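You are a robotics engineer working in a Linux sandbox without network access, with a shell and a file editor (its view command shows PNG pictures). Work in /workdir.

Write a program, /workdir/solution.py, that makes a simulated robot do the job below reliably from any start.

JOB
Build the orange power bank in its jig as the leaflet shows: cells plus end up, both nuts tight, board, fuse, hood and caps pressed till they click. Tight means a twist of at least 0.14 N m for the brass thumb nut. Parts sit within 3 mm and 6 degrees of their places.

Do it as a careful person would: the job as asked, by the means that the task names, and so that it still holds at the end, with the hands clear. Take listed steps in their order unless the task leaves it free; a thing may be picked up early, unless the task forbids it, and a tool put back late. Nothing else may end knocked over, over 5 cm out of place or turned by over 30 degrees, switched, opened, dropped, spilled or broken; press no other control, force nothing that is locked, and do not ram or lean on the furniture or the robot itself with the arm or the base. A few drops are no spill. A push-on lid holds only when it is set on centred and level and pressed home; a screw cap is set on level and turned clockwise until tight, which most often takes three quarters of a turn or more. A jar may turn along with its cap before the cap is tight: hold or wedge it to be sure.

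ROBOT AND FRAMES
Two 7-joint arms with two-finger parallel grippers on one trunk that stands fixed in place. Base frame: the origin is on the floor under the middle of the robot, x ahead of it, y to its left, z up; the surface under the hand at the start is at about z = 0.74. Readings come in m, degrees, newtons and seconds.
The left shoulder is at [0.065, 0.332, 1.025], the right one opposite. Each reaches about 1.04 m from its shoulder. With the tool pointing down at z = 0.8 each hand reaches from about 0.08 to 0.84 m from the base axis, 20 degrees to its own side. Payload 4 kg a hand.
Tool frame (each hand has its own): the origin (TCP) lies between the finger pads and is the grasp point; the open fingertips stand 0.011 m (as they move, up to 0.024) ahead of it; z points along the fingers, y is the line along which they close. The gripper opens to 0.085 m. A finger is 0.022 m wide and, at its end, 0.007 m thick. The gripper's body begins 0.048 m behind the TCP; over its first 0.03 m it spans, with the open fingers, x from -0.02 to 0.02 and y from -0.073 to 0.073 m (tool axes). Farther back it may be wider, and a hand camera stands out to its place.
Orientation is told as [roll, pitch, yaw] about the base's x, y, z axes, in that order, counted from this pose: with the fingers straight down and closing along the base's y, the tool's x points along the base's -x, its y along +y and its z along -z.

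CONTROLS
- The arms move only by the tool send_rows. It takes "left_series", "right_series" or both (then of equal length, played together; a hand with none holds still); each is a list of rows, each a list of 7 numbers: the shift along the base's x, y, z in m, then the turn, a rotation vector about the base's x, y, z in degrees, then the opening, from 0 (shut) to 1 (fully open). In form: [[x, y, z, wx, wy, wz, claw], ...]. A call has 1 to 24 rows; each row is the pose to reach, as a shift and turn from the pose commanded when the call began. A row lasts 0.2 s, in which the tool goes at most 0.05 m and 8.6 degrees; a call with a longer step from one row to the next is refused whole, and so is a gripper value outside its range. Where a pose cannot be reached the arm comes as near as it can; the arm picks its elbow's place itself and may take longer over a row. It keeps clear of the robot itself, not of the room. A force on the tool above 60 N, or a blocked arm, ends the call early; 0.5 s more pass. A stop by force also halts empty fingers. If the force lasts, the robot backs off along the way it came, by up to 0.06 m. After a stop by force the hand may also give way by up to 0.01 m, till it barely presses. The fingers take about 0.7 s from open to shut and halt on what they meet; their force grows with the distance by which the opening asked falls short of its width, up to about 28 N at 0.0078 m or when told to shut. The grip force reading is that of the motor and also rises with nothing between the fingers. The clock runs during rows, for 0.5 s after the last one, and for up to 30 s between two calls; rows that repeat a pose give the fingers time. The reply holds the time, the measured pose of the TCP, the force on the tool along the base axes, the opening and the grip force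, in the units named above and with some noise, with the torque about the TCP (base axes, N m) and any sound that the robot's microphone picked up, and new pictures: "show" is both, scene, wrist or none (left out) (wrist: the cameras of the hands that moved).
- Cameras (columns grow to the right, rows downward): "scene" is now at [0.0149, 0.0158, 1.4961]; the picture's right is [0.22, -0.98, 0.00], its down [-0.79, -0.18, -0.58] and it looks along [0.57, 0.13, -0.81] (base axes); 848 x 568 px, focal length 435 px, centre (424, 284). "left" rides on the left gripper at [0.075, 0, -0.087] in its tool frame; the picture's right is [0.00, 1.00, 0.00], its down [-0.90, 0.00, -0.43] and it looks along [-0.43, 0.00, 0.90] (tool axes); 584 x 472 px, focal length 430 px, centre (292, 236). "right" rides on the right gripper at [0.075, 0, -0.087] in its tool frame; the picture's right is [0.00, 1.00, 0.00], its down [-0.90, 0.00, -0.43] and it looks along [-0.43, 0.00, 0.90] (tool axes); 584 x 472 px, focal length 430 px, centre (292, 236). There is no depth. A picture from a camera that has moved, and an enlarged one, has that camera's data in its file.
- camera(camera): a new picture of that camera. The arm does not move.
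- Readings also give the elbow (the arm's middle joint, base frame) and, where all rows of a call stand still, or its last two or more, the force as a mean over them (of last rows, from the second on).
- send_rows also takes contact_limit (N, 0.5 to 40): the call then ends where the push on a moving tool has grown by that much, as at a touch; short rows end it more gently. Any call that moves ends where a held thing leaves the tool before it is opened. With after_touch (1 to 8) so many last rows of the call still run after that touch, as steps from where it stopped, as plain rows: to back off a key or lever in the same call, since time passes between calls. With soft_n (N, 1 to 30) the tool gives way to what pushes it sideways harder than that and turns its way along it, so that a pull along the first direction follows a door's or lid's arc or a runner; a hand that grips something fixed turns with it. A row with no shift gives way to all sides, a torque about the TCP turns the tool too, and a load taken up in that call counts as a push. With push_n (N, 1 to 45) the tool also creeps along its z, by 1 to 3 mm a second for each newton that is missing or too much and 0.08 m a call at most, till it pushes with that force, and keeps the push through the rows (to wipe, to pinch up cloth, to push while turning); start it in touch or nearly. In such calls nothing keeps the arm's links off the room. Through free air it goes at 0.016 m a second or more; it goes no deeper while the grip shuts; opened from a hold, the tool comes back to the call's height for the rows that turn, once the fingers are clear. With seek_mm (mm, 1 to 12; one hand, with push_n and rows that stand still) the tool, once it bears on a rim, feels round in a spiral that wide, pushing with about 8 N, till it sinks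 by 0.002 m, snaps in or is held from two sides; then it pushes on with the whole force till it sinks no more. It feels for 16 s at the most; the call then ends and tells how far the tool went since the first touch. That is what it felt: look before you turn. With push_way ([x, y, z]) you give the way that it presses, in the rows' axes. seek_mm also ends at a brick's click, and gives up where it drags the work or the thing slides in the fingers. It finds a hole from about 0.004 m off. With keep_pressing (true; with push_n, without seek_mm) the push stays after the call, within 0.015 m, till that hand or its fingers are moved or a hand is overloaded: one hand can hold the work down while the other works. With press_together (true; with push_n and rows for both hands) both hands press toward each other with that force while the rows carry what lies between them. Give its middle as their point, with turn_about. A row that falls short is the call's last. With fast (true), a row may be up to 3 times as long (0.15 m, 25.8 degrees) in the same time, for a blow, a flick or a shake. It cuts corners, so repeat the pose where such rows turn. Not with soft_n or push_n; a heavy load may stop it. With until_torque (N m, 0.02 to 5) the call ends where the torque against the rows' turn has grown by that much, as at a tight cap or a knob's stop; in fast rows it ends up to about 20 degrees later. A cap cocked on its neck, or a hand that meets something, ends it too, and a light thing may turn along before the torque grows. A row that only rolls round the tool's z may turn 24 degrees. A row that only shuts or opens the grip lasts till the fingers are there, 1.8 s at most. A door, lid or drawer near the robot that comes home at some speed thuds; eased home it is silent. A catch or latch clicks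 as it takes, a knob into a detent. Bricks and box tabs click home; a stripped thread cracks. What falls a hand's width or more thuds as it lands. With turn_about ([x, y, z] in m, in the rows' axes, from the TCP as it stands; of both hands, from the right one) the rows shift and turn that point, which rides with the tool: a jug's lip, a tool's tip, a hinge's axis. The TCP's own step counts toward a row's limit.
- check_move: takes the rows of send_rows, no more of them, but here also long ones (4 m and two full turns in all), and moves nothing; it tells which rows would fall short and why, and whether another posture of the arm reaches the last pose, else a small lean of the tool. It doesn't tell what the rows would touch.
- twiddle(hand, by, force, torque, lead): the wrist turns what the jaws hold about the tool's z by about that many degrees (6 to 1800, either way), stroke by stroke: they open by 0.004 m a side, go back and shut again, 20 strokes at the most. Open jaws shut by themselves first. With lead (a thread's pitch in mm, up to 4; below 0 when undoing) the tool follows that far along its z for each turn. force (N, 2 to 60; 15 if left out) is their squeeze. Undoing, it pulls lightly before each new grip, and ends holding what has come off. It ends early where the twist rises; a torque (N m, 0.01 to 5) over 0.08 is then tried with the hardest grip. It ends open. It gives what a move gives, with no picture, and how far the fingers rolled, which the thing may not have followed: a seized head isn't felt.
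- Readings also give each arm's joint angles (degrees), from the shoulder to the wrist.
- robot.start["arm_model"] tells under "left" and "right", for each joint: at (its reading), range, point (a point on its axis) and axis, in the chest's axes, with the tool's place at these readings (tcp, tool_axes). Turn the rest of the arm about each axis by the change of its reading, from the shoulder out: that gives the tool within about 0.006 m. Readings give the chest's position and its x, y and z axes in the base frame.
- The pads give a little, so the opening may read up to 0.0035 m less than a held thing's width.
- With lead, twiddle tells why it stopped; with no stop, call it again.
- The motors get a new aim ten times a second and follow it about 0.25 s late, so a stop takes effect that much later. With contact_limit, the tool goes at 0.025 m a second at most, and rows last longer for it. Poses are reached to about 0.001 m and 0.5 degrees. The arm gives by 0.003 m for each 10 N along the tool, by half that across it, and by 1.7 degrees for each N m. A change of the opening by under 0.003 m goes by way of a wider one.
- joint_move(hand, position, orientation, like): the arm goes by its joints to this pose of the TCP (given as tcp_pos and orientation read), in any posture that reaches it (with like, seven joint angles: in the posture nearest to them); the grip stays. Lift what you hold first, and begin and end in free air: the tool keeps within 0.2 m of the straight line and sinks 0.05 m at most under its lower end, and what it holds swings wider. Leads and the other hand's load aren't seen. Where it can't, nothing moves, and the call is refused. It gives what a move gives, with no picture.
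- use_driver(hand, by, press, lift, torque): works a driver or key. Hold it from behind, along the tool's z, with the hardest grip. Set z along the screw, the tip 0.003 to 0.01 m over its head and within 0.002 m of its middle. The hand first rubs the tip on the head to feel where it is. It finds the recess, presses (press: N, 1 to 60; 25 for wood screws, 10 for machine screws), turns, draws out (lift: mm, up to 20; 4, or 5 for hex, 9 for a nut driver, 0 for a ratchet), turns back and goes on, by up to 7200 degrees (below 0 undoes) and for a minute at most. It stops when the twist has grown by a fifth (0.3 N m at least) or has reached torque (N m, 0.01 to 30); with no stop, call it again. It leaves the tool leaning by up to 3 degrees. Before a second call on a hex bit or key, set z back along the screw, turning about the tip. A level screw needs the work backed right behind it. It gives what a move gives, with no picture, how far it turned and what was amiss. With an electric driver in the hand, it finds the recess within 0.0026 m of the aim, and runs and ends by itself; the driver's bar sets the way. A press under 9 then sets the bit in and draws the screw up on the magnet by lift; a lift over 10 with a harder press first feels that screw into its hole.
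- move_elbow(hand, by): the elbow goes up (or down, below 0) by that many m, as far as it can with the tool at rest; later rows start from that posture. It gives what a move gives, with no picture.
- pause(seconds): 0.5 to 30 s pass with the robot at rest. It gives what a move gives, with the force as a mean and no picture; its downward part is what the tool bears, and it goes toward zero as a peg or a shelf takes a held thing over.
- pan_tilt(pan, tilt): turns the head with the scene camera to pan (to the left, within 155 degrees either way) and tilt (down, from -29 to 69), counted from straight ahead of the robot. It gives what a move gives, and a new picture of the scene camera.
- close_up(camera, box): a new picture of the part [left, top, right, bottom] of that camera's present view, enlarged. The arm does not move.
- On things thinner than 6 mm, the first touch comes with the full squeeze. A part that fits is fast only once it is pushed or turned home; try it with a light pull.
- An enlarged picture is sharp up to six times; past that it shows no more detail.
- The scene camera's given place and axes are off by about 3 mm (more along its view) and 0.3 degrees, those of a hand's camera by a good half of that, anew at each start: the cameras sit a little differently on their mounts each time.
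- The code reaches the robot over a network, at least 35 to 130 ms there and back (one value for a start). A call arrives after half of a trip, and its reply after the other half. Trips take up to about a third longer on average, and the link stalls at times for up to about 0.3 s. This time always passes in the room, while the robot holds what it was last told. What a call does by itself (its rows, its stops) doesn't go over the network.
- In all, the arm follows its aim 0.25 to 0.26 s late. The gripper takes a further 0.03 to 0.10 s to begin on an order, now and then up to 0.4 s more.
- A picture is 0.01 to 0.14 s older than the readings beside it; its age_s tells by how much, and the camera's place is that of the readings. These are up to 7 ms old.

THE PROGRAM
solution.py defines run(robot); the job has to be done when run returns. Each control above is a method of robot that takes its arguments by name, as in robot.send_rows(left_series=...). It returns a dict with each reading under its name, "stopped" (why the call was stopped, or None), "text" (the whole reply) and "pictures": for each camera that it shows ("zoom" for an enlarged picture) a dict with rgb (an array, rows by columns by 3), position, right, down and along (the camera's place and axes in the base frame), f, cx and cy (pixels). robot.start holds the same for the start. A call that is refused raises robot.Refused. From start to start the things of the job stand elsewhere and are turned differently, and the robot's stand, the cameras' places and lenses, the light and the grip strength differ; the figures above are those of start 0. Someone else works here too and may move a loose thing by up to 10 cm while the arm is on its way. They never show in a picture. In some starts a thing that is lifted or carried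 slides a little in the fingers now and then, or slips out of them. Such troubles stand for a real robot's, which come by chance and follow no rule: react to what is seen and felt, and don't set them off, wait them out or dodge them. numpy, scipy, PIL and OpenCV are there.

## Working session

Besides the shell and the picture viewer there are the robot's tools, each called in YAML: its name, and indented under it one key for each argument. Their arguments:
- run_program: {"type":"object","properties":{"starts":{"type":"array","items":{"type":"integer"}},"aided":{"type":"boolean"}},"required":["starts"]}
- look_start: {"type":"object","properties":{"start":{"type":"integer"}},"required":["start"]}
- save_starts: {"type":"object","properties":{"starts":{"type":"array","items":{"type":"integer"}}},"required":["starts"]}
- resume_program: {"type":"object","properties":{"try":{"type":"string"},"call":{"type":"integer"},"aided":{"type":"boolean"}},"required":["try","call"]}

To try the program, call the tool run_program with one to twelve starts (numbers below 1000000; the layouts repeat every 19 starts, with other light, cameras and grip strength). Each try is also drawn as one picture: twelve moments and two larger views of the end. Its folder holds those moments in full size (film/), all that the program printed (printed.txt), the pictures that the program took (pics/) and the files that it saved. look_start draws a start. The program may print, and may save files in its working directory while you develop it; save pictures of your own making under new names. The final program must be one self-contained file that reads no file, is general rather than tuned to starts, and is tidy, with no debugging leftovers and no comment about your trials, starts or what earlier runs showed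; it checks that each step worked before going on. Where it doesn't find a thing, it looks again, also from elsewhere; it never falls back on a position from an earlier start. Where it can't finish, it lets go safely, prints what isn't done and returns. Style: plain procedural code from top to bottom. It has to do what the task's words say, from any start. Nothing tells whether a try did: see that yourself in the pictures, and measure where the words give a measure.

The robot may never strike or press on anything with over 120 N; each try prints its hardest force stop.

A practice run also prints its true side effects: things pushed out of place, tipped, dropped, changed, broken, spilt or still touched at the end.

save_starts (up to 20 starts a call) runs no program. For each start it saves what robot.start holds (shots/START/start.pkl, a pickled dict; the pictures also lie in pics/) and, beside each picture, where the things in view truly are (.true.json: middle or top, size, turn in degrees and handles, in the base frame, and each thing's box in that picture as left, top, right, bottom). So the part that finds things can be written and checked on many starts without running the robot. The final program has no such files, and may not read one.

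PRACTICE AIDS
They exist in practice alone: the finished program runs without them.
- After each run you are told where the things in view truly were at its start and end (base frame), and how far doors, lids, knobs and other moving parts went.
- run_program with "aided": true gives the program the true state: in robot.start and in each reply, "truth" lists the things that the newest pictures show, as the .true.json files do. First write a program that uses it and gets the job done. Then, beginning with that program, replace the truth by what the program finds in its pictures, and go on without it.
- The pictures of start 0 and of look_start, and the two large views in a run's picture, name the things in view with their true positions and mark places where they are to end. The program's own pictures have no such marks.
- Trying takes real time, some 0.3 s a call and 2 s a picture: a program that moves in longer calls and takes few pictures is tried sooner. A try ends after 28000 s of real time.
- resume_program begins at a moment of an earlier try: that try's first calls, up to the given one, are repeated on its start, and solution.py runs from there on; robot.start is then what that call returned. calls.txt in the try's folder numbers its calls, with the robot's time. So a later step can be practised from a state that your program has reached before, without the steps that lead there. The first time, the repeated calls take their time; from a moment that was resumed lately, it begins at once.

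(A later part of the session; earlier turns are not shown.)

```bash
cd /workdir; cat src/f_plan.py
```

```text
from e_move import *  #dev
# ---------------------------------------------------------------- choosing grips

# A pair of faces that may be gripped: the middle and the size of the box between them, the turn that takes the
# y axis to the closing axis, the height on the part that the fingers stay above, and the least cover by the pads.
Pinch = namedtuple("Pinch", "middle size turn floor cover", defaults=((0, 0, 0), -99, 0.27))
LENGTHWISE, THROUGH = (0, 0, 90), (90, 0, 0)
PINCHES = {
    "cell": [Pinch((0, 0, 32.25), (0, 18.3, 64.5))],
    "spacer": [Pinch((0, 0, 5.5), (50, 49, 11))],
    "plate": [Pinch((0, -7, 5.3), (30, 14, 7.4), floor=2.4), Pinch((0, -7, 5.3), (14, 30, 7.4), LENGTHWISE, 2.4)],
    "nut": [Pinch((0, 0, 5), (0, 19.6, 10))],
    "board": [Pinch((*p, 9.1), (14, 6.8, 15), floor=5) for p in PORTS],
    "fuse": [Pinch((0, 0, 5.75), (19, 5.5, 11.5)), Pinch((0, 0, 5.75), (5.5, 19, 11.5), LENGTHWISE)],
    "hood": [Pinch((0, 0, 31.5), (50, 58, 63))],
    "black cap": [Pinch((0, 0, 3.7), (12.5, 12, 7.4)), Pinch((0, 0, 3.7), (5.5, 19, 7.4), LENGTHWISE),
                  Pinch((0, 0, -2), (3.2, 11.6, 4), LENGTHWISE)],
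    "blue cap": [Pinch((0, 0, 3.75), (0, 14, 7.5)), Pinch((0, 0, -1.9), (0, 7.2, 3.8))]}
# Further grips that only serve to lift a part that has tumbled.
TUMBLED_PINCHES = {
    "cell": [Pinch((0, 0, 32.25), (13, 64.5, 13), THROUGH, cover=0.5)],
    "nut": [Pinch((0, 0, 5), (14, 10, 14), THROUGH)],
    "fuse": [Pinch((0, 0, 3.5), (14, 16, 3), THROUGH, cover=0.5)],
    "black cap": [Pinch((0, 0, 1.7), (11.6, 11.4, 5), THROUGH, cover=0.6)],
    "blue cap": [Pinch((0, 0, 1.85), (6, 11.3, 6), THROUGH, cover=0.6)],
    "plate": [pinch for x in (-50, 50) for pinch in (Pinch((x, -1.7, 6.9), (24, 44.7, 9), (16, 0, 0), cover=0.75),
                                                     Pinch((x, 0, 3.5), (24, 46, 9), cover=0.75),
                                                     Pinch((x, -18, 0.8), (24, 1.6, 10), THROUGH, cover=0.75))],
    "board": [pinch for x in (-30, 30) for pinch in (Pinch((x, 4.1, 8.9), (20, 36.4, 9), (-27, 0, 0), cover=0.75),
                                                     Pinch((x, 0, 3.5), (20, 40, 9), cover=0.75),
                                                     Pinch((x, 16, 0.8), (20, 1.6, 8), THROUGH, cover=0.75))],
    "hood": [pinch for x in (-56, 56) for pinch in (Pinch((x, 0, 31.5), (24, 58, 63), cover=0.75),
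                                                    Pinch((x, -21, 31.5), (24, 63, 16), THROUGH, cover=0.75),
                                                    Pinch((x, 21, 31.5), (24, 63, 16), THROUGH, cover=0.75))]}
# In the handover of a small part the giving fingers stay below this height on the part, the taking ones above it.
SHARE_AT = {"cell": 38, "nut": 4.2, "fuse": 5.3, "black cap": 3.2, "blue cap": 3.2}
SLACKS = {10: 0, 5.5: 0.5}
MAX_LEAN = 52


def symmetries(kind):
    return [spun(angle) for angle in range(0, 360, 15 if kind in ROUND else 180 if kind in SMALL else 360)]


def pinch_frame(pinch, angle, flip):
    """The tool's pose on the part with the fingertips at the middle of the faces."""
    R = turn(pinch.turn) @ turn([0, angle, 0]) @ turn(UP * flip) @ DOWN
    return frame(pinch.middle - fingertip(pinch.size[1]) * R[:, 2], R)


@lru_cache
def pad_places(kind, pinch, angle, flip, low, high):
    """The places of the TCP at which the pads cover enough of the faces, and how poor each is.
    A round face, which has no length, must lie well inside the pad's edges."""
    G, (length, width, height) = pinch_frame(pinch, angle, flip), pinch.size
    along, up = np.linspace(-length / 2, length / 2, 13 if length else 1), ((np.arange(32) + 0.5) / 32 - 0.5) * height
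    to_tool = turn(pinch.turn).T @ G[:3, :3]
    face, margin = lattice(along, [0], up) @ to_tool, np.abs(to_tool[0]) * (0 if length else 3.5)
    (left, _, near), (right, _, far) = face.min(0), face.max(0)
    shifts = lattice(np.linspace(left - 9, right + 9, 45), [0], np.linspace(near + 2, min(far + 4, near + 26), 20))
    on_pad = (np.abs(face[:, 0] - shifts[:, :1]) <= 11 - margin[0]) & (face[:, 2] <= shifts[:, 2:] - margin[2])
    enough = (min(length, 22) + 1) * np.clip(height - 1.5, 5.5, 16)
    cover = np.minimum(on_pad.mean(1) * (length + 1) * height / enough, 1)
    centre = on_pad @ face / np.maximum(on_pad.sum(1), 1)[:, None]
    flaws = 3 * (1 - cover) + 0.03 * np.abs(centre[:, 0] - shifts[:, 0]) + 0.02 * np.abs(centre[:, 0]) + 0.002 * shifts[:, 2]
    places = apply(G, shifts)
    tips, body = (points @ G[:3, :3].T for points in gripper(width + 1.5, width + max(SLACKS)))
    wide_tips = tips @ G[:3, :3] * (1.1, 1, 1) @ G[:3, :3].T
    lowest, highest = places[:, 2] + tips[:, 2].min(), places[:, 2] + tips[:, 2].max()
    good = (cover >= pinch.cover) & (lowest >= max(low, pinch.floor)) & (highest <= high)
    for (normals, offsets), (points, least) in product(SHAPES[kind]["planes"], ((wide_tips, 0.4), (body, 2))):
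        good[good] = ((places[good, None] + points) @ normals.T - offsets).max(2).min(1) > least
    return places[good], flaws[good] + 0.5 * (pinch.turn == LENGTHWISE)


def obstacle_maps(*without):
    heights = relief(*without)
    return [widened(heights, by) for by in (1, 3, 7)]


def crowding(maps, P, R, places, width):
    """For each place of the TCP on a part at P: the cost of the tight room, and the opening to use."""
    P, costs = on_bench(P), []
    for slack, penalty in SLACKS.items():
        tips, body = (np.float32(apply(P, places)[:, None] + points @ (P[:3, :3] @ R).T) for points in gripper(width, width + slack))
        free = gap(maps[0], tips) > 0.8
        free[free] = gap(maps[2], body[free]) > 4
        costs.append(np.where(free, penalty + 0.7 * (gap(maps[1], tips) < 0.8), np.inf))
    return np.min(costs, 0), width + np.array(list(SLACKS))[np.argmin(costs, 0)]


def effort(hand, T):
    """The cost of working at this tool pose and of getting there from above."""
    lean = angle_between(T[:3, 2], -UP)
    if lean > MAX_LEAN:
        return np.inf
    failures = sum(norm((T - F)[:3, 3]) < 20 and norm(turn_between(T, F)) < 18 for F in S["failed grips"])
    high = frame([*T[:2, 3], S["bench"][2, 3] + 215], T[:3, :3])
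    return (lean / 25) ** 2 + strain(hand, T) + strain(hand, high) / 4 + strain(hand, roomy(high)) / 4 + 2 * failures


def grips(hand, kind, pinches, sites, maps, low=-99, high=999, count=1):
    """The best grips that suit the part at all these poses, each turned as its symmetry allows."""
    spins, options, found = symmetries(kind), [], []
    for pinch, angle, flip in product(pinches, range(-180, 180, 10), (0, 180) if len(spins) == 1 else (0,)):
        G = pinch_frame(pinch, angle, flip)
        efforts = np.array([[effort(hand, P @ spin @ G) for spin in spins] for P in sites])
        options.append((efforts.min(1).sum(), efforts, G[:3, :3], pinch.size[1], (pinch, angle, flip)))
    for bound, efforts, R, width, key in sorted(options, key=lambda option: option[0]):
        if bound >= (found[count - 1]["cost"] if len(found) >= count else np.inf):
            break
        places, flaws = pad_places(kind, *key, low, high)
        if not len(places):
            continue
        costs, openings = np.full((2, *efforts.shape, len(places)), np.inf)
        for i, j in np.argwhere(np.isfinite(efforts)):
            costs[i, j], openings[i, j] = crowding(maps, sites[i] @ spins[j], R, places, width)
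        costs += efforts[..., None]
        total = flaws + costs.min(1).sum(0)
        k = total.argmin()
        j = costs[0, :, k].argmin()
        if total[k] < np.inf:
            found.append(dict(cost=total[k], tool=spins[j] @ frame(places[k], R), width=width, opening=openings[0, j, k]))
            found.sort(key=lambda grip: grip["cost"])
    return found[:count]


def fitting_pose(held, seats, maps):
    """Of a part's poses at its seat, the one that best suits the hand as it holds the part now."""
    G, options = inv(held["offset"]), []
    for P in seats:
        costs, openings = zip(*(crowding(maps, shifted(P, rise * UP), G[:3, :3], G[None, :3, 3], held["width"]) for rise in (0, 2.5)))
        options.append((min(costs[0][0], costs[1][0] + 2) + effort("left", P @ G), P, openings[np.isinf(costs[0][0]) * 1][0]))
    cost, P, release = min(options, key=lambda option: option[0])
    if cost == np.inf:
        raise Mishap(f"the {held['kind']} sits askew in the fingers")
    return P, release


def hands_clear(kind, give, take):
    """Tells whether the two hands keep clear of each other on the same part."""
    a, b = ([apply(grip["tool"], points) for points in gripper(grip["width"], grip["width"] + 12)] for grip in (give, take))
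    bodies = min(cdist(np.vstack(a), b[1]).min(), cdist(a[1], b[0]).min())
    tips_apart = kind in SHARE_AT or cdist(a[0], b[0]).min() > 10
    return angle_between(give["tool"][:3, 2], take["tool"][:3, 2]) > 70 and bodies > 18 and tips_apart


def meeting_pose(give, take):
    """The pose in the air in which both hands reach the part most easily, and its cost."""
    across, options = unit(take["tool"][:3, 2] - give["tool"][:3, 2]), []
    upright = Rotation.align_vectors([[0, -1, 0]], [across])[0].as_matrix()
    for yaw, pitch, roll in product((0, -25, 25), (0, -20, 20), range(0, 360, 20)):
        P = frame([440, 20, S["bench"][2, 3] + 240], turn(yaw * UP) @ turn([pitch, 0, 0]) @ turn([0, roll, 0]) @ upright)
        tools = {"right": P @ give["tool"], "left": P @ take["tool"]}
        options.append((sum(strain(hand, T) + strain(hand, T @ frame([0, 0, -70])) + (angle_between(T[:3, 2], -UP) / 70) ** 2
                            for hand, T in tools.items()), P))
    return min(options, key=lambda option: option[0])


def plan_handover(thing, seat, maps):
    """A grip for the right hand on the lying part, one for the left that suits the seat, and their meeting."""
    kind, plans = thing["kind"], []
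    if kind in SHARE_AT:
        gives = grips("right", kind, PINCHES[kind], [thing["T"]], maps, high=SHARE_AT[kind], count=6)
        takes = grips("left", kind, PINCHES[kind], [seat], maps, low=SHARE_AT[kind] + 1.2, count=3) if gives else []
    else:
        gives = grips("right", kind, TUMBLED_PINCHES.get(kind, []), [thing["T"]], maps, count=12)
        takes = grips("left", kind, PINCHES[kind], [seat], maps, count=8) if gives else []
    pairs = [({**give, "tool": give["tool"] @ spun(flip)}, {**take, "tool": spin @ take["tool"]})
             for give, take, flip, spin in product(gives, takes, (0, 180), symmetries(kind)[::6 if kind in ROUND else 1])]
    for give, take in sorted(pairs, key=lambda pair: pair[0]["cost"] + pair[1]["cost"]):
        pick_up = thing["T"] @ give["tool"]
        room = crowding(maps, thing["T"], give["tool"][:3, :3], give["tool"][None, :3, 3], give["width"])[0][0]
        if len(plans) < 6 and effort("right", pick_up) + room < np.inf and hands_clear(kind, give, take):
            cost, P = meeting_pose(give, take)
            cost += give["cost"] + take["cost"] + strain("right", pick_up)
            plans += [dict(cost=cost, give=give, take=take, meeting=P)] if cost < np.inf else []
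    return min(plans, key=lambda plan: plan["cost"], default=None)


def free_spot(kind):
    """A clear place in front of the jig that both hands reach."""
    room = cv2.distanceTransform(np.uint8(relief() == 0), cv2.DIST_L2, 3)
    score = np.minimum(room, SHAPES[kind]["size"] / 2 + 45) - 0.08 * norm(MAP - (130, -130))
    score[(np.abs(MAP - (90, -150)) > (190, 90)).any(-1)] = -np.inf
    return MAP[np.unravel_index(score.argmax(), score.shape)]
```

```bash
cd /workdir; cat src/h_handle.py src/i_job.py
```

```text
from g_survey import *  #dev
# ---------------------------------------------------------------- picking up, handing over, putting down

def feel(hand, T, limit):
    """Goes slowly to the pose. Returns how far from it a touch stopped the hand."""
    return norm((tcp(hand) - T)[:3, 3]) if move(hand, T, step=2.5, contact_limit=limit) else 0.0


def approach(hand, T):
    """Feels its way to the pose, correcting its aim shortly before. Tells whether it got there."""
    way = unit((tcp(hand) - T)[:3, 3])
    return feel(hand, shifted(T, 4 * way), 5) == 0 and feel(hand, T, 5) < 2.5


def backed_off(T, by):
    return T @ frame([0, 0, -by])


def close_on(hand, kind, T, grip):
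    """Shuts the fingers on the part at T and tells whether they hold it."""
    move(hand, grip=0)
    if not -3.8 < opening(hand) - grip["width"] < 2.5:
        move(hand, grip=grip["opening"])
        return False
    G = grip["tool"]
    error = (inv(G) @ inv(T) @ tcp(hand))[:3, 3] * (1, 0, 1)
    S["held"][hand] = dict(kind=kind, offset=inv(G @ frame(error)), width=grip["width"], lay=T)
    return True


def let_go(hand, width):
    held = S["held"].pop(hand)
    move(hand, grip=width)
    return held


def pick(hand, thing, grip):
    kind, shape = thing["kind"], SHAPES[thing["kind"]]
    planned = thing["T"] @ grip["tool"]
    S["failed grips"].append(planned)
    thing["tries"] = thing.get("tries", 0) + 1
    dev_print("pick", hand, kind, f"cost {grip['cost']:.1f} lean {angle_between(planned[:3, 2], -UP):.0f} open {grip['opening']:.0f}")  #dev
    park(OTHER[hand])
    travel(hand, shifted(backed_off(planned, 55), 20 * UP), grip["opening"] + 25)
    pic = look(hand, middle_of(thing), shape["size"] + 30)
    pics = thing["pics"] + [pic]
    T = levelled(kind, fit(shape, thing["T"], pics, (2, 1.5, 1, 0.7), (1, 1, 1, 2, 2, 2))[0], pics)
    share = fit(shape, T, [pic], [1.2], STILL)[1]
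    dev_show("hover", kind, T, [pic], f"{share:.2f}")  #dev
    if share < 0.18:
        raise Mishap(f"the {kind} is no longer where it was")
    tool = T @ grip["tool"]
    upward = unit(UP - tool[:3, 1] * tool[2, 1])
    lowest = apply(tool, gripper(grip["width"], grip["opening"])[0])[:, 2].min()
    above = shifted(tool, upward * (apply(T, shape["corners"])[:, 2].max() + 8 - lowest))
    move(hand, shifted(above, 15 * UP), above, grip=grip["opening"])
    align(hand, above, 0.7)
    if not (approach(hand, tool) and close_on(hand, kind, T, grip)):
        dev_print("  short", (tcp(hand) - tool)[:3, 3], opening(hand))  #dev
        move(hand, above)
        S["places to check"].append(middle_of(thing))
        raise Mishap(f"the fingers did not get hold of the {kind}")
    dev_print("  got", (tcp(hand) - tool)[:3, 3], f"{opening(hand):.1f}")  #dev
    forget(thing)
    if feel(hand, shifted(tcp(hand), 20 * UP), 14) > 5:
        let_go(hand, grip["opening"])
        S["things"].append({**thing, "stuck": True})
        move(hand, above)
        raise Mishap(f"the {kind} does not come free")
    S["failed grips"].pop()


def measure_held(hand, other_hand=None):
    """Finds how the part sits between the fingers: it may have slid or turned on the pads. One camera
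    can't tell a slide along the fingers from one across them. Tells whether the result can be trusted."""
    held = S["held"][hand]
    shape = SHAPES[held["kind"]]
    X = apply(tcp(hand) @ held["offset"], shape["middle"])
    pics = [look(each, X, shape["size"] + (35 if other_hand else 20)) for each in (hand, other_hand) if each]
    tool, pads = tcp(hand), frame([0, 0, fingertip(held["width"]) - 4])
    guess = tool @ held["offset"]
    starts = [tool @ pads @ frame([x, 0, z], turn([0, angle, 0])) @ inv(pads) @ held["offset"]
              for x, z, angle in product((0, -4, 4), (0, 5, 10) if other_hand else [0], (0, -13, 13))]
    spread = (3, 0.3, 4 if other_hand else 0.6, 0.7, 4 if held["kind"] == "nut" else 8, 0.7)
    fits = [fit(shape, T, pics, (3, 2, 1.5, 1, 0.7, 0.5), spread, guess, tool[:3, :3]) for T in starts]
    T, share = fits[np.argmax([share + 0.03 * (i == 0) for i, (_, share) in enumerate(fits)])]
    dev_show("held", held["kind"], T, pics, f"{share:.2f} " + str((apply(inv(tool) @ T, shape["middle"]) - apply(held["offset"], shape["middle"])).round(1)) + str((turn_between(guess, T) @ tool[:3, :3]).round(1)))  #dev
    slight = norm(apply(T, shape["middle"]) - X) < 1.8 and norm(turn_between(guess, T)) < 8
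    trusted = share > 0.2 if other_hand else share > 0.3 and slight
    if trusted:
        held["offset"] = inv(tool) @ T
    return trusted


def show_to_right_hand():
    """Holds the left hand's part up, so that both cameras can measure how it sits."""
    held = S["held"]["left"]
    shape = SHAPES[held["kind"]]
    travel("left", frame([450, 70, S["bench"][2, 3] + 250], turn(-90 * UP) @ DOWN))
    X = apply(tcp("left") @ held["offset"], shape["middle"])
    sides = [turn(azimuth * UP) @ turn([0, slant, 0]) for azimuth in (-120, -105, -90) for slant in (70, 80)]
    views = [frame(X + (210 + shape["size"] / 2) * R[:, 2], R @ turn(roll * UP) @ DOWN) @ inv(MOUNT) for R in sides for roll in (0, 180)]
    travel("right", min(views, key=lambda T: strain("right", T)), OPEN)
    trusted = measure_held("left", "right")
    park("right")
    if not trusted:
        raise Mishap(f"the {held['kind']} is not seen where it should be in the fingers")


def hand_over(plan, seat):
    """The right hand holds the part up, and the left hand takes it by its top."""
    held, take = S["held"]["right"], plan["take"]
    travel("right", plan["meeting"] @ inv(held["offset"]))
    try:
        travel("left", backed_off(tcp("right") @ held["offset"] @ take["tool"], 75), take["width"] + 25)
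        if not measure_held("right", "left"):
            raise Mishap(f"the {held['kind']} is not seen where it should be in the fingers")
        tool = tcp("right") @ held["offset"] @ take["tool"]
        move("left", backed_off(tool, 25), grip=take["width"] + 10)
        align("left", backed_off(tool, 25))
        if not (approach("left", tool) and close_on("left", held["kind"], tcp("right") @ held["offset"], take)):
            raise Mishap(f"the left hand could not take the {held['kind']}")
        S["held"]["left"]["lay"] = seat
        let_go("right", held["width"] + 12)
    finally:
        for hand in sorted(OTHER, key=lambda hand: hand in S["held"]):
            move(hand, backed_off(tcp(hand), 60))
    park("right")


def put_down(hand):
    """Sets what the hand holds on a clear place of the bench."""
    held = S["held"][hand]
    kind, G, spot = held["kind"], inv(held["offset"]), free_spot(held["kind"])
    poses = [S["bench"] @ resting(kind, turn(yaw * UP) @ held["lay"][:3, :3], *spot) for yaw in range(0, 360, 30)]
    P = min(poses, key=lambda P: effort(hand, P @ G))
    park(OTHER[hand])
    travel(hand, shifted(P @ G, 25 * UP))
    feel(hand, shifted(P @ G, -6 * UP), 3)
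    let_go(hand, held["width"] + 16)
    S["things"].append(dict(kind=kind, T=P, score=1, fixed=False))
    move(hand, shifted(tcp(hand), 50 * UP))


def move_aside(thing):
    """Carries a thing to a clear place with the hand that gets at it best; False if neither does."""
    kind, maps = thing["kind"], obstacle_maps(thing)
    pinches = PINCHES[kind] + TUMBLED_PINCHES.get(kind, []) * int(tilt(thing["T"]) > 45)
    options = [(grip, hand) for hand in OTHER for grip in grips(hand, kind, pinches, [thing["T"]], maps)]
    if options:
        grip, hand = min(options, key=lambda option: option[0]["cost"])
        pick(hand, thing, grip)
        S["failed grips"].append(thing["T"] @ grip["tool"])
        put_down(hand)
    return bool(options)


def fetch(kind, seat):
    """Brings a part of this kind into the left hand, gripped so that it can be fitted."""
    for _ in range(6):
        thing = locate(kind)
        riders = [other for other in loose() if kind not in SMALL and lies_on(other, thing)]
        if riders and (not inspect(riders[0]) or not lies_on(riders[0], thing) or move_aside(riders[0])):
            continue
        if thing.get("misfit") and move_aside(thing):
            continue
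        maps = obstacle_maps(thing)
        direct = grips("left", kind, PINCHES[kind], [thing["T"], shifted(seat, -0.5 * UP)], maps)
        cost = direct[0]["cost"] if direct else np.inf
        plan = plan_handover(thing, seat, maps) if cost > 5 else None
        dev_print("plan", kind, f"direct {cost:.1f}", plan and f"handover {plan['cost']:.1f}")  #dev
        if plan and (plan["cost"] < cost + 1 or cost > 7):
            pick("right", thing, plan["give"])
            return hand_over(plan, seat)
        if cost < 7:
            return pick("left", thing, direct[0])
        if not move_aside(thing):
            others = [other for other in loose() if other is not thing]
            nearest = min(others, key=lambda other: cdist(corners_of(other), corners_of(thing)).min(), default=None)
            if nearest is None or cdist(corners_of(nearest), corners_of(thing)).min() > 60:
                raise Mishap(f"there is no room to grip the {kind}")
            if inspect(nearest):
                move_aside(nearest)
    raise Mishap(f"the {kind} could not be gripped for fitting")

from h_handle import *  #dev
# ---------------------------------------------------------------- fitting the parts

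# The leaflet's steps: each part, and where in the jig its bottom is when the fingers let go of it.
# The first nut comes up twice, since the second one draws the plate further down.
STEPS = ([("cell", (*p, 28)) for p in POCKETS] + [("spacer", (0, 0, 62)), ("plate", (0, 0, 73))]
         + [("nut", (*p, 80)) for p in STUDS + STUDS[:1]] + [("board", (0, 0, 83)), ("fuse", (0, 11, 89.5)), ("hood", (0, 0, 42))]
         + [("black cap", (*p, 105.5)) for p in PORTS] + [("blue cap", (0, -8, 105.5))])
# How far above that height a part first meets something if it is off its place, and how far it sinks afterwards.
ENTRY = {"cell": 20, "spacer": 20.5, "plate": 9.5, "nut": 2.5, "board": 5.5, "fuse": 4.5, "hood": 60,
         "black cap": 4, "blue cap": 4}
SINKS = {"cell": 20, "nut": 5.4}
# The parts that click, and the spot on each where a finger may press.
CLICKS = {"board": (0, 11, 6.5), "fuse": (0, 0, 11.5), "hood": (0, 12, 63), "black cap": (0, 0, 7.4), "blue cap": (0, 0, 7.5)}
STROKE = 42
TIGHT = 0.15
PROBES = [(0, 0), (1, 0), (-1, 0), (0, 0.9), (0, -0.9), (2, 0), (-2, 0), (1.2, 1), (-1.2, -1), (1.2, -1), (-1.2, 1)]


def push_home(kind, tool, start, insist):
    """Lowers the part from the start height. Returns whether it went home, and the height reached."""
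    align("left", shifted(tool, start * UP), 0.45)
    if start > 30:
        feel("left", shifted(tool, 9 * UP), 5)
        feel("left", frame([*tool[:2, 3], tcp("left")[2, 3]], tool[:3, :3]), 5)
    S["clicked"] = False
    for limit in (4, 11, 19) if kind in CLICKS else (4, 9):
        feel("left", shifted(tool, -UP * (0 if kind == "cell" else 2.5 + 0.3 * limit)), limit)
        height = (tcp("left") - tool)[2, 3]
        dev_print(f"  push {limit}", (tcp("left") - tool)[:3, 3], S["reply"]["left_force"], S["clicked"])  #dev
        if S["clicked"] if kind in CLICKS else height < min(ENTRY[kind] / 2, 2):
            return True, height
        if height > ENTRY[kind] - 0.7 and not insist:
            break
    return kind in CLICKS and height < 0.8, height


def hover_over(seat, maps):
    """Brings the held part over its seat. Returns the pose that it is to take there."""
    held = S["held"]["left"]
    P, _ = fitting_pose(held, [seat @ spin for spin in symmetries(held["kind"])], maps)
    travel("left", shifted(P @ inv(held["offset"]), (ENTRY[held["kind"]] + 20) * UP))
    return P


def insert(seat):
    """Puts the held part on its seat, feeling round if it lands on a rim. Returns the opening to let go with."""
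    held, maps = S["held"]["left"], obstacle_maps()
    kind, entry = held["kind"], ENTRY[held["kind"]]
    P = hover_over(seat, maps)
    for probes in (PROBES[:1], PROBES):
        if probes is PROBES or not measure_held("left"):
            show_to_right_hand()
            P = hover_over(seat, maps)
            measure_held("left")
        P, release = fitting_pose(held, [P], maps)
        tool, start = P @ inv(held["offset"]), entry + 3.5
        sideways = np.c_[np.cross(tool[:3, 1], UP), tool[:3, 1]]
        move("left", shifted(tool, (entry + 20) * UP), shifted(tool, (entry + 6) * UP))
        for i, probe in enumerate(probes):
            home, height = push_home(kind, shifted(tool, sideways @ probe), start, insist=probes is PROBES and i == 0)
            if home:
                return release
            start = min(height + 2.5, entry + 6)
            move("left", shifted(tcp("left"), 2.5 * UP))
        move("left", shifted(tcp("left"), (entry + 20 - height) * UP))
    raise Mishap(f"the {kind} does not go onto its place")


def press(kind, seat):
    """Presses on a part with the shut fingers until it clicks."""
    tools = [seat @ frame(CLICKS[kind]) @ spun(angle) @ frame([0, 0, fingertip(0)], DOWN) for angle in (0, 180)]
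    tool = min(tools, key=lambda T: effort("left", T))
    travel("left", shifted(tool, 25 * UP), 0)
    align("left", shifted(tool, 12 * UP))
    for limit in (8, 16, 26):
        if not S["clicked"]:
            feel("left", shifted(tool, -UP * (2 + 0.3 * limit)), limit)
    move("left", shifted(tool, 25 * UP))


def stroke(nut, twist):
    """Turns the nut by a stroke that keeps the fingers off the pegs beside it. Tells whether it bore this twist."""
    def roll_to(T, **options):
        return move("left", tcp("left"), tcp("left") @ spun(turn_between(tcp("left"), T) @ tcp("left")[:3, 2]), **options)

    roll_to(nut_tool(nut, STROKE), grip=26)
    move("left", nut_tool(nut, STROKE))
    stopped = roll_to(nut_tool(nut, -STROKE), grip=0, until_torque=twist)
    dev_print("  stroke", nut["strokes"], twist, f"{heading(-tcp('left')[:, 0]):.0f}", S["reply"]["left_ft_torque"], S["reply"]["left_force"], S["reply"]["left_grasp_force"], f"{opening('left'):.1f}", stopped) if stopped or nut["strokes"] % 6 == 0 or twist > 0.2 else 0  #dev
    if opening("left") < 16:
        forget(nut)
        move("left", grip=26)
        raise Mishap("the nut has left the stud")
    nut["strokes"] += 1
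    return "torque" in (stopped or "")


def nut_tool(nut, angle):
    """The tool's pose on the nut, which sinks with every stroke."""
    height = SINKS["nut"] + max(1.4 - 0.23 * nut["strokes"], -1.5) + fingertip(19.6)
    return nut["T"] @ spun(180 + angle) @ frame([0, 0, height], DOWN)


def tighten(nut):
    """Runs the nut down until it bears more than the twist asked for, then twists it as hard as the fingers can."""
    swing_over("left", nut_tool(nut, -STROKE))
    move("left", shifted(nut_tool(nut, 0), 20 * UP), grip=26)
    align("left", shifted(nut_tool(nut, 0), 16 * UP))
    if not approach("left", nut_tool(nut, 0)):
        raise Mishap("the fingers do not get round the nut")
    tight = any(stroke(nut, TIGHT) for _ in range(max(38 - nut["strokes"], 4)))
    stroke(nut, 1.5 * TIGHT)
    if not (tight and stroke(nut, TIGHT)):
        move("left", nut_tool(nut, 0), grip=26)
        tight = "rose to the torque" in note(S["robot"].twiddle(hand="left", by=30, force=28, torque=TIGHT))["text"]
    move("left", grip=26)
    move("left", shifted(tcp("left"), 30 * UP))
    if not tight:
        raise Mishap("the nut does not get tight")


def sits_right(kind, P):
    """Looks whether the part is at the pose where it is to end, and a cell with its plus end up."""
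    shape = SHAPES[kind]
    X = apply(P, [0, 0, 64.5] if kind == "cell" else shape["middle"])
    pic = look_at("left", X, 210, shape["size"] + 20)
    T, share = fit(shape, P, [pic], (2.5, 1.5, 1, 0.7), (2, 2, 1, 3, 3, 3))
    dev_show("seated", kind, T, [pic], f"{share:.2f} {(apply(T @ inv(P), X) - X).round(1)} {turn_between(P, T).round(1)}")  #dev
    return share > 0.2 and norm(apply(T @ inv(P), X) - X) < 3.5 and (kind != "cell" or shows_plus(T, pic))


def put_on(kind, seat):
    fetch(kind, seat)
    dev_drop(kind, seat)  #dev
    let_go("left", insert(seat))
    part = dict(kind=kind, T=shifted(seat, -SINKS.get(kind, 0) * UP), score=1, fixed=kind == "nut")
    S["things"].append(part)
    move("left", shifted(tcp("left"), 30 * UP))
    return part


def fit_part(kind, place):
    """Brings a part onto its place, makes it fast and checks that it is there. A small part
    that did not go home is a misfit: it goes back to the bench, where its pose is seen best."""
    seat = S["bench"] @ frame(place)
    home, S["clicked"] = shifted(seat, -SINKS.get(kind, 0) * UP), False
    there = [t for t in S["things"] if t["kind"] == kind and (t["fixed"] or t.get("stuck")) and norm((t["T"] - home)[:3, 3]) < 5]
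    part = there[0] if there else put_on(kind, seat)
    part.update(T=home, strokes=part.get("strokes", 0))
    if kind == "nut":
        tighten(part)
    if kind in CLICKS and not S["clicked"]:
        press(kind, seat)
    if not (S["clicked"] if kind in CLICKS and not there else sits_right(kind, home)):
        part.update(strokes=0, stuck=False, misfit=kind in SMALL)
        raise Mishap(f"the {kind} is not home")
    part["fixed"] = True


def attempt(step, *arguments):
    """Runs a step and tells whether it went through."""
    try:
        step(*arguments)
        return True
    except (Mishap, S["robot"].Refused) as trouble:
        print(f"Trouble: {trouble}.")
        return False


def empty_hands():
    for hand in list(S["held"]):
        put_down(hand)


def start_up():
    swing("right", PARKED["right"])
    move("left", frame([330, 270, 1030], tcp("left")[:3, :3]))
    swing("left", PARKED["left"])
    find_jig()
    sweep()


def run(robot):
    robot = dev_start(robot)  #dev
    S.update({"robot": robot, "reply": robot.start, "grip": dict(left=OPEN, right=OPEN), "held": {}, "mount": {},
              "clicked": False, "things": [], "sweeps": 0, "mistaken": [], "places to check": [], "failed grips": []})
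    steps = list(STEPS)
    if dev_resume(steps) or attempt(start_up):  #dev
#fin    if attempt(start_up):
        failures = 0
        while steps and failures < 8:
            dev_checkpoint(steps)  #dev
            if attempt(empty_hands) and attempt(fit_part, *steps[0]):
                steps, failures, S["failed grips"] = steps[1:], 0, []
            else:
                failures += 1
    for step, *arguments in ([empty_hands], [park, "right"], [park, "left"]) if S["things"] else ():
        attempt(step, *arguments)
    print("Not done: " + ", ".join(kind for kind, _ in dict.fromkeys(steps)) + "." if steps else "The power bank is built.")
    dev_end()  #dev
```

```bash
cd /workdir; cat src/e_move.py src/c2_grip.py src/c3_map.py
```

```text
from d_find import *  #dev
# ---------------------------------------------------------------- moving the arms

OPEN = 85
OTHER = {"left": "right", "right": "left"}
SHOULDER = {"left": np.array([60, 330, 1025]), "right": np.array([60, -330, 1025])}
PARKED = {"left": frame([270, 300, 1020], turn(170 * UP) @ DOWN), "right": frame([300, -420, 1020], turn(160 * UP) @ DOWN)}


class Mishap(Exception):
    """A step went wrong in a way that a new attempt may mend."""


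class NoWay(Mishap):
    """The arm finds no way to a pose."""


def tcp(hand):
    R = Rotation.from_euler("xyz", S["reply"][hand + "_orientation"], degrees=True).as_matrix() @ DOWN
    return frame(1000 * np.array(S["reply"][hand + "_tcp_pos"]), R)


def opening(hand):
    return 1000 * S["reply"][hand + "_opening"]


def note(reply):
    """Keeps the readings, listens for a click and checks that nothing has left a hand."""
    S["reply"] = reply
    S["clicked"] |= "snap" in reply["text"]
    dev_note(reply)  #dev
    for hand, held in list(S["held"].items()):
        if opening(hand) < held["width"] - 4 or f"({hand} hand): the held thing left" in reply["text"]:
            del S["held"][hand]
            S["places to check"].append(tcp(hand)[:3, 3])
            raise Mishap(f"the {held['kind']} slipped out of the {hand} hand")
    return reply


def arm_shape(hand, T, swivel=0.0):
    """The upper arm's axes, the elbow's bend and the elbow's place for this tool pose. Without a swivel
    to the right, the elbow stands straight above the line from the shoulder to the wrist."""
    wrist = T[:3, 3] - 309.5 * T[:3, 2] - SHOULDER[hand]
    span = norm(wrist)
    bend = np.arccos(np.clip((span ** 2 - 420.8 ** 2 - 314.4 ** 2) / (2 * 420.8 * 314.4), -1, 1))
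    lift = np.arccos(wrist[2] / span) - np.arctan2(314.4 * np.sin(bend), 420.8 + 314.4 * np.cos(bend))
    R = turn(swivel * wrist / span) @ turn(UP * heading(wrist)) @ turn([0, np.degrees(lift), 0])
    return R, np.degrees(bend), SHOULDER[hand] + 420.8 * R[:, 2]


def posture(hand, T, swivel=0.0):
    """The joint angles for this tool pose."""
    R, elbow, _ = arm_shape(hand, T, swivel)
    M = (R @ turn([0, elbow, 0])).T @ T[:3, :3] * (-1, -1, 1)
    joints = []
    for axes, most in ((R, 100), (M, 125)):
        roll, bend = heading(axes[:, 2]), angle_between(axes[:, 2], UP)
        twist = heading([axes[0, 0] + axes[1, 1], axes[1, 0] - axes[0, 1]])
        if abs(roll) > most:
            roll, bend = roll - 180 * np.sign(roll), -bend
        joints += [roll, bend, (twist - roll + 180) % 360 - 180]
    side = 1 if hand == "left" else -1
    return np.insert(joints, 3, elbow) * (-side, 1, side, 1, side, 1, side)


def wall_gap(X):
    return apply(inv(S["bench"]), X)[0] - WALL


def swivel_for(hand, T):
    """How far the elbow has to swivel to keep off the wall at this tool pose."""
    return np.clip((150 - wall_gap(arm_shape(hand, T)[2])) / 4.5, 0, 22)


def strain(hand, T):
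    """How awkward this pose is for the arm; infinite where it is out of reach or meets the other, parked hand."""
    q = posture(hand, T)
    crowded = (np.r_[250, 180] - norm((apply(T, [-309.5 * UP, 0 * UP]) - PARKED[OTHER[hand]][:3, 3])[:, :2])).max()
    excess = np.maximum([45 - q[3], q[3] - 120, abs(q[5]) - 92, 35 - q[5], (abs(q[6]) - 125) / 2, crowded / 3], 0) / 20
    change = np.abs(q - S["reply"][hand + "_joint angles"]).max()
    return np.inf if excess.max() > 1 else (excess ** 2).sum() + change / 400


def move(hand, *path, grip=None, step=44, **options):
    """Goes along straight lines through the poses. Returns why it was stopped, if it was."""
    S["grip"][hand] = S["grip"][hand] if grip is None else min(grip, OPEN)
    poses = [tcp(hand)]
    for T in path or poses[:]:
        A = poses[-1]
        shift, spin = T[:3, 3] - A[:3, 3], turn_between(A, T)
        only_rolls = norm(shift) < 0.01 and norm(np.cross(spin, A[:3, 2])) < 0.01
        n = int(max(norm(shift) / step, norm(spin) / (22 if only_rolls else 8.2))) + 1
        poses += [frame(A[:3, 3] + s * shift, turn(s * spin) @ A[:3, :3]) for s in np.arange(1, n + 1) / n]
    for first in range(0, len(poses) - 1, 16):
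        A = poses[first]
        rows = [[*(T[:3, 3] - A[:3, 3]) / 1000, *turn_between(A, T), S["grip"][hand] / OPEN] for T in poses[first + 1:first + 17]]
        stopped = note(S["robot"].send_rows(**{hand + "_series": np.array(rows).tolist()}, **options))["stopped"]
        if stopped and path and not options:
            raise Mishap(f"the {hand} arm was stopped: {stopped}")
        if stopped:
            return stopped
    return None


def align(hand, T, tolerance=0.5):
    for _ in range(4):
        if norm((tcp(hand) - T)[:3, 3] * (1, 1, 0.5)) < tolerance and norm(turn_between(tcp(hand), T)) < tolerance:
            break
        move(hand, T)


def part_way(hand, T, share):
    """A pose this far on the way to T, with the last joint turned in step."""
    A, roll = tcp(hand), S["reply"][hand + "_joint angles"][6]
    P = frame([*(A + share * (T - A))[:2, 3], max(A[2, 3], T[2, 3])], turn(share * turn_between(A, T)) @ A[:3, :3])
    roll += share * (posture(hand, T)[6] - roll)
    return min((P @ spun(angle) for angle in range(0, 360, 15)), key=lambda P: abs(posture(hand, P)[6] - roll))


def swing(hand, T, swivel=0.0):
    """Goes to the pose by the joints; where no way is found, it tries in several legs and higher up."""
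    def joint_move(P):
        angles = Rotation.from_matrix(P[:3, :3] @ DOWN).as_euler("xyz", degrees=True).tolist()
        stopped = note(S["robot"].joint_move(hand=hand, position=(P[:3, 3] / 1000).tolist(), orientation=angles,
                                             like=posture(hand, P, swivel).tolist()))["stopped"]
        if stopped:
            raise Mishap(f"the {hand} arm was stopped: {stopped}")

    for legs, extra_height in ((1, 0), (3, 0), (2, 50), (7, 0)):
        with suppress(S["robot"].Refused):
            for remaining in range(legs, 1, -1):
                joint_move(shifted(part_way(hand, T, 1 / remaining), extra_height * UP))
            return joint_move(T)
        dev_print("  swing refused", hand, legs, S["reply"][hand + "_joint angles"], posture(hand, T), tcp(hand)[:3, 3], T[:3, 3])  #dev
    raise NoWay(f"the {hand} arm finds no way")


def aloft(hand, T, clearance):
    """The pose, raised until the hand and its load clear all that stands on the bench."""
    held = S["held"].get(hand)
    load = [apply(held["offset"], SHAPES[held["kind"]]["corners"])] if held else []
    lowest = apply(on_bench(T), np.vstack([*gripper(20, OPEN), *load]))[:, 2].min()
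    highest = max(corners_of(thing)[:, 2].max() for thing in S["things"])
    return shifted(T, UP * max(0, highest + clearance - lowest))


def roomy(T):
    """The nearest pose in which the hand can turn any way without meeting the wall or the leaflet."""
    x, y, z = on_bench(T)[:3, 3]
    return frame(apply(S["bench"], [max(x, WALL + 135), min(y, 170), z]), T[:3, :3])


def swing_over(hand, T, grip=None):
    """Goes by the joints, through free air, to a pose above T."""
    start, end = aloft(hand, tcp(hand), 70), aloft(hand, T, 70)
    if np.abs(roomy(start) - tcp(hand)).max() > 5:
        move(hand, start, roomy(start), grip=grip)
    swing(hand, roomy(end), swivel_for(hand, T))
    if np.abs(roomy(end) - end).max() > 5:
        move(hand, end, grip=grip)


def travel(hand, T, grip=None):
    """Goes up, across and down to the pose. A clockwise turn by rows swings the elbow toward the wall,
    so a turn that is large or leaves the elbow too little room is made by the joints."""
    A, q = tcp(hand), S["reply"][hand + "_joint angles"]
    change, spin = np.abs(posture(hand, aloft(hand, T, 20), swivel_for(hand, T)) - q), turn_between(A, T)
    elbow = 1000 * np.array(S["reply"][hand + "_elbow"]) + arm_shape(hand, T)[2] - arm_shape(hand, A)[2]
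    if (grip or 0) > S["grip"][hand] and aloft(hand, A, 0)[2, 3] > A[2, 3] + 20:
        move(hand, A := aloft(hand, A, 0))
    if change[2] < 15 and change[6] < 90 and norm(spin) < 32 and wall_gap(elbow) + 2 * min(spin[2], 0) > 125:
        move(hand, aloft(hand, A, 20), aloft(hand, T, 20), grip=grip)
    else:
        swing_over(hand, T, grip)
    if np.abs(tcp(hand) - T).max() > 3 or grip not in (None, S["grip"][hand]):
        move(hand, T, grip=grip)


def park(hand):
    if norm((tcp(hand) - PARKED[hand])[:3, 3]) > 60:
        travel(hand, PARKED[hand])


# ---------------------------------------------------------------- looking

def picture(shot, T):
    log = cv2.GaussianBlur(np.log(shot["rgb"] + np.float32(12)), (0, 0), 0.8)
    return dict(log=log, T=T, f=shot["f"], centre=np.array([shot["cx"], shot["cy"]]), covered=np.zeros(log.shape[:2], bool))


def look(hand, X=None, size=None):
    """A picture from the hand's camera, enlarged on a patch of this size round the point X."""
    note(S["robot"].pause(seconds=0.5))
    T = tcp(hand) @ S["mount"][hand]
    if size is None:
        shot = S["robot"].camera(camera=hand)["pictures"][hand]
    else:
        lens = S["robot"].start["pictures"][hand]
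        whole, d = np.array(lens["rgb"].shape[1::-1]), apply(inv(T), X)
        half = whole / 2 * np.clip(lens["f"] * size / norm(d) / whole[1], 1 / 6, 0.99)
        at = np.clip(d[:2] / d[2] * lens["f"] + [lens["cx"], lens["cy"]], half, whole - half)
        shot = S["robot"].close_up(camera=hand, box=[*(at - half).tolist(), *(at + half).tolist()])["pictures"]["zoom"]
    pic = picture(shot, T)
    pic["covered"] = finger_mask(pic, tcp(hand), opening(hand))
    dev_pic(hand, shot, pic)  #dev
    return pic


def look_at(hand, X, distance, size=None, earlier=(), thing=None, twist=None, facing=None):
    """Takes the camera to where it sees X well: from another side than in the earlier pictures,
    with about this twist of the hand, or from about the direction in which a face at X is facing."""
    heights, hand_points, options = relief(thing), np.vstack(gripper(OPEN, OPEN)), []
    sight, walls = widened(heights, 5) if thing else heights * 0, np.maximum(widened(heights, 20), 55)
    for slant, azimuth in product((20, 32, 44), range(0, 360, 30)):
        R = turn(azimuth * UP) @ turn([0, slant, 0])
        eye = X + distance * R[:, 2]
        sameness = sum(max(0, 1 - angle_between(R[:, 2], pic["T"][:3, 3] - X) / 38) for pic in earlier)
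        cost = (slant - 20) / 20 + 6 * sameness + 8 * sight_blocked(sight, X, eye)
        cost += 0 if facing is None else angle_between(R[:, 2], facing) / 5
        for roll in range(0, 360, 30):
            T = frame(eye, R @ turn(roll * UP) @ DOWN) @ inv(MOUNT)
            off_twist = 0 if twist is None else abs((heading(-T[:, 0]) - twist + 180) % 360 - 180) / 20
            options.append((cost + off_twist + (angle_between(T[:3, 2], -UP) / 60) ** 2 + 2 * strain(hand, T), T))
    views = (T for cost, T in sorted(options, key=lambda option: option[0])
             if cost + strain(hand, roomy(aloft(hand, T, 70))) < np.inf and gap(walls, apply(on_bench(T), hand_points)) > 15)
    park(OTHER[hand])
    for T in islice(views, 0, 16, 4):
        with suppress(NoWay):
            travel(hand, T, OPEN)
            return look(hand, X, size)
    raise Mishap(f"the {hand} camera finds no view of the place")
from c_fit import *  #dev
# ---------------------------------------------------------------- the gripper

MOUNT = frame([75, 0, -87], np.array([[0, 1, 0], [-0.9026, 0, -0.4305], [-0.4305, 0, 0.9026]]).T)


def fingertip(width):
    """How far the fingertips stand ahead of the TCP at this opening."""
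    return np.sqrt(57.5 ** 2 - (width / 2 - 5.5) ** 2) - 33


def lattice(x, y, z):
    return np.stack(np.meshgrid(x, y, z), -1).reshape(-1, 3)


def finger(width, opening):
    """Points on the pad, its backing and the links of one finger, between two openings."""
    tip, y = fingertip(width), opening / 2
    across = np.linspace(width / 2, y + 6.5, 2 + int((opening - width + 13) / 8))
    along, back = np.linspace(-11, 11, 7), tip - np.r_[3, 7, 12, 19, 28]
    pad = np.r_[lattice(along, across, [tip]), lattice([-11, 11], across, back), lattice(along[1:-1], across[:1], back)]
    backing = lattice([-7, -2.5, 2.5, 7], [y + 10, y + 13.5], [tip - 6, tip - 14, tip - 24])
    links = np.r_[lattice([-20, -10, 0, 10, 20], [width / 2, y + 8, y + 16], [tip - 38, tip - 48]),
                  lattice([-12, 0, 12], [y + 24], [tip - 34]), lattice([-14, 0, 14], [y + 33], [tip - 45])]
    return pad, backing, links


@lru_cache
def gripper(width, opening):
    """Points on the two fingertips, and points on the rest of the hand and the wrist."""
    pad, backing, links = finger(width, opening)
    half = np.r_[links, lattice([-16, 0, 16], np.linspace(opening / 2 + 33, 64 + opening / 8, 3)[1:], [-52, -66, -85]),
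                 lattice([-20, -7, 7, 20], [0, 12, 24], [-48]), lattice([60, 72, 85, 97], [0, 12, 24], [-68, -113]),
                 lattice([97], [0, 12, 24], [-83, -98]), lattice([-28, -41, -54], [0, 12, 24], [-68, -120])]
    rings = [np.c_[disc(d, corners=16), np.full(16, z)] for d, z in ((76, -72), (80, -110), (90, -160), (96, -230), (110, -310))]
    tips = np.r_[pad, backing]
    return np.r_[tips, tips * (1, -1, 1)], np.vstack([half, half * (1, -1, 1), *rings])


def finger_mask(pic, tool, opening):
    """Where the hand's own fingers stand in its camera's picture."""
    mask = np.zeros(pic["log"].shape[:2], np.uint8)
    pad, backing, links = finger(opening, opening)
    for piece in (np.r_[pad, pad - 12 * UP], np.r_[backing, links, links - 20 * UP]):
        for side in (1, -1):
            outline = cv2.convexHull(np.int32(np.clip(project(pic, apply(tool, piece * (1, side, 1))), -9000, 9000)))
            cv2.fillConvexPoly(mask, outline, 1)
            cv2.polylines(mask, [outline], True, 1, int(pic["f"] / 60))
    return mask > 0


from c2_grip import *  #dev
# ---------------------------------------------------------------- the bench as a map of heights

WALL = -335
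LEAFLET_SLOPE = np.tan(np.radians(60))
MAP = np.stack(np.meshgrid(np.arange(-360, 480), np.arange(-340, 520)), -1)


def on_bench(T):
    return inv(S["bench"]) @ T


def middle_of(thing):
    return apply(thing["T"], SHAPES[thing["kind"]]["middle"])


def corners_of(thing):
    return apply(on_bench(thing["T"]), SHAPES[thing["kind"]]["corners"])


def leaflet_foot():
    """The leaflet leans back from a line that lies behind all the things on the bench."""
    return max([205] + [(corners_of(thing) @ [0, 1, -1 / LEAFLET_SLOPE]).max() + 3 for thing in S["things"]])


def relief(*without, room=True):
    """The heights of the known things, mm by mm, and with room those of the wall and the leaflet."""
    heights = np.zeros(MAP.shape[:2], np.float32)
    if room:
        heights[:] = np.where(MAP[..., 0] < WALL, 2000, np.maximum(MAP[..., 1] - leaflet_foot(), 0) * LEAFLET_SLOPE)
    for thing in (thing for thing in S["things"] if all(thing is not other for other in without)):
        shape, T = SHAPES[thing["kind"]], on_bench(thing["T"])
        for hull, (normals, offsets) in zip(shape["hulls"], shape["planes"]):
            outline = np.maximum(np.int32(apply(T, hull)[:, :2] - MAP[0, 0]), 0)
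            window = np.s_[outline[:, 1].min():outline[:, 1].max() + 2, outline[:, 0].min():outline[:, 0].max() + 2]
            normals = normals @ T[:3, :3].T + 1e-9
            z = (offsets + normals @ T[:3, 3] - MAP[window] @ normals[:, :2].T) / normals[:, 2]
            top, bottom = z[..., normals[:, 2] > 0].min(-1), z[..., normals[:, 2] < 0].max(-1)
            heights[window] = np.maximum(heights[window], np.where(top > bottom, top, 0))
    return heights


def widened(heights, by):
    return cv2.dilate(heights, cv2.getStructuringElement(cv2.MORPH_ELLIPSE, (2 * by + 1, 2 * by + 1)))


def height_at(heights, points):
    x, y = (np.clip(np.int32(points[..., i] + (0.5 - MAP[0, 0, i])), 0, MAP.shape[1 - i] - 1) for i in (0, 1))
    return heights[y, x]


def gap(heights, points):
    """How far the points, given against the bench, stay above the heights."""
    return (points[..., 2] - height_at(heights, points)).min(-1)


def sight_blocked(heights, X, eye):
    return gap(heights, apply(inv(S["bench"]), X + np.arange(10, 150, 3)[:, None] * unit(eye - X))) < 0
```

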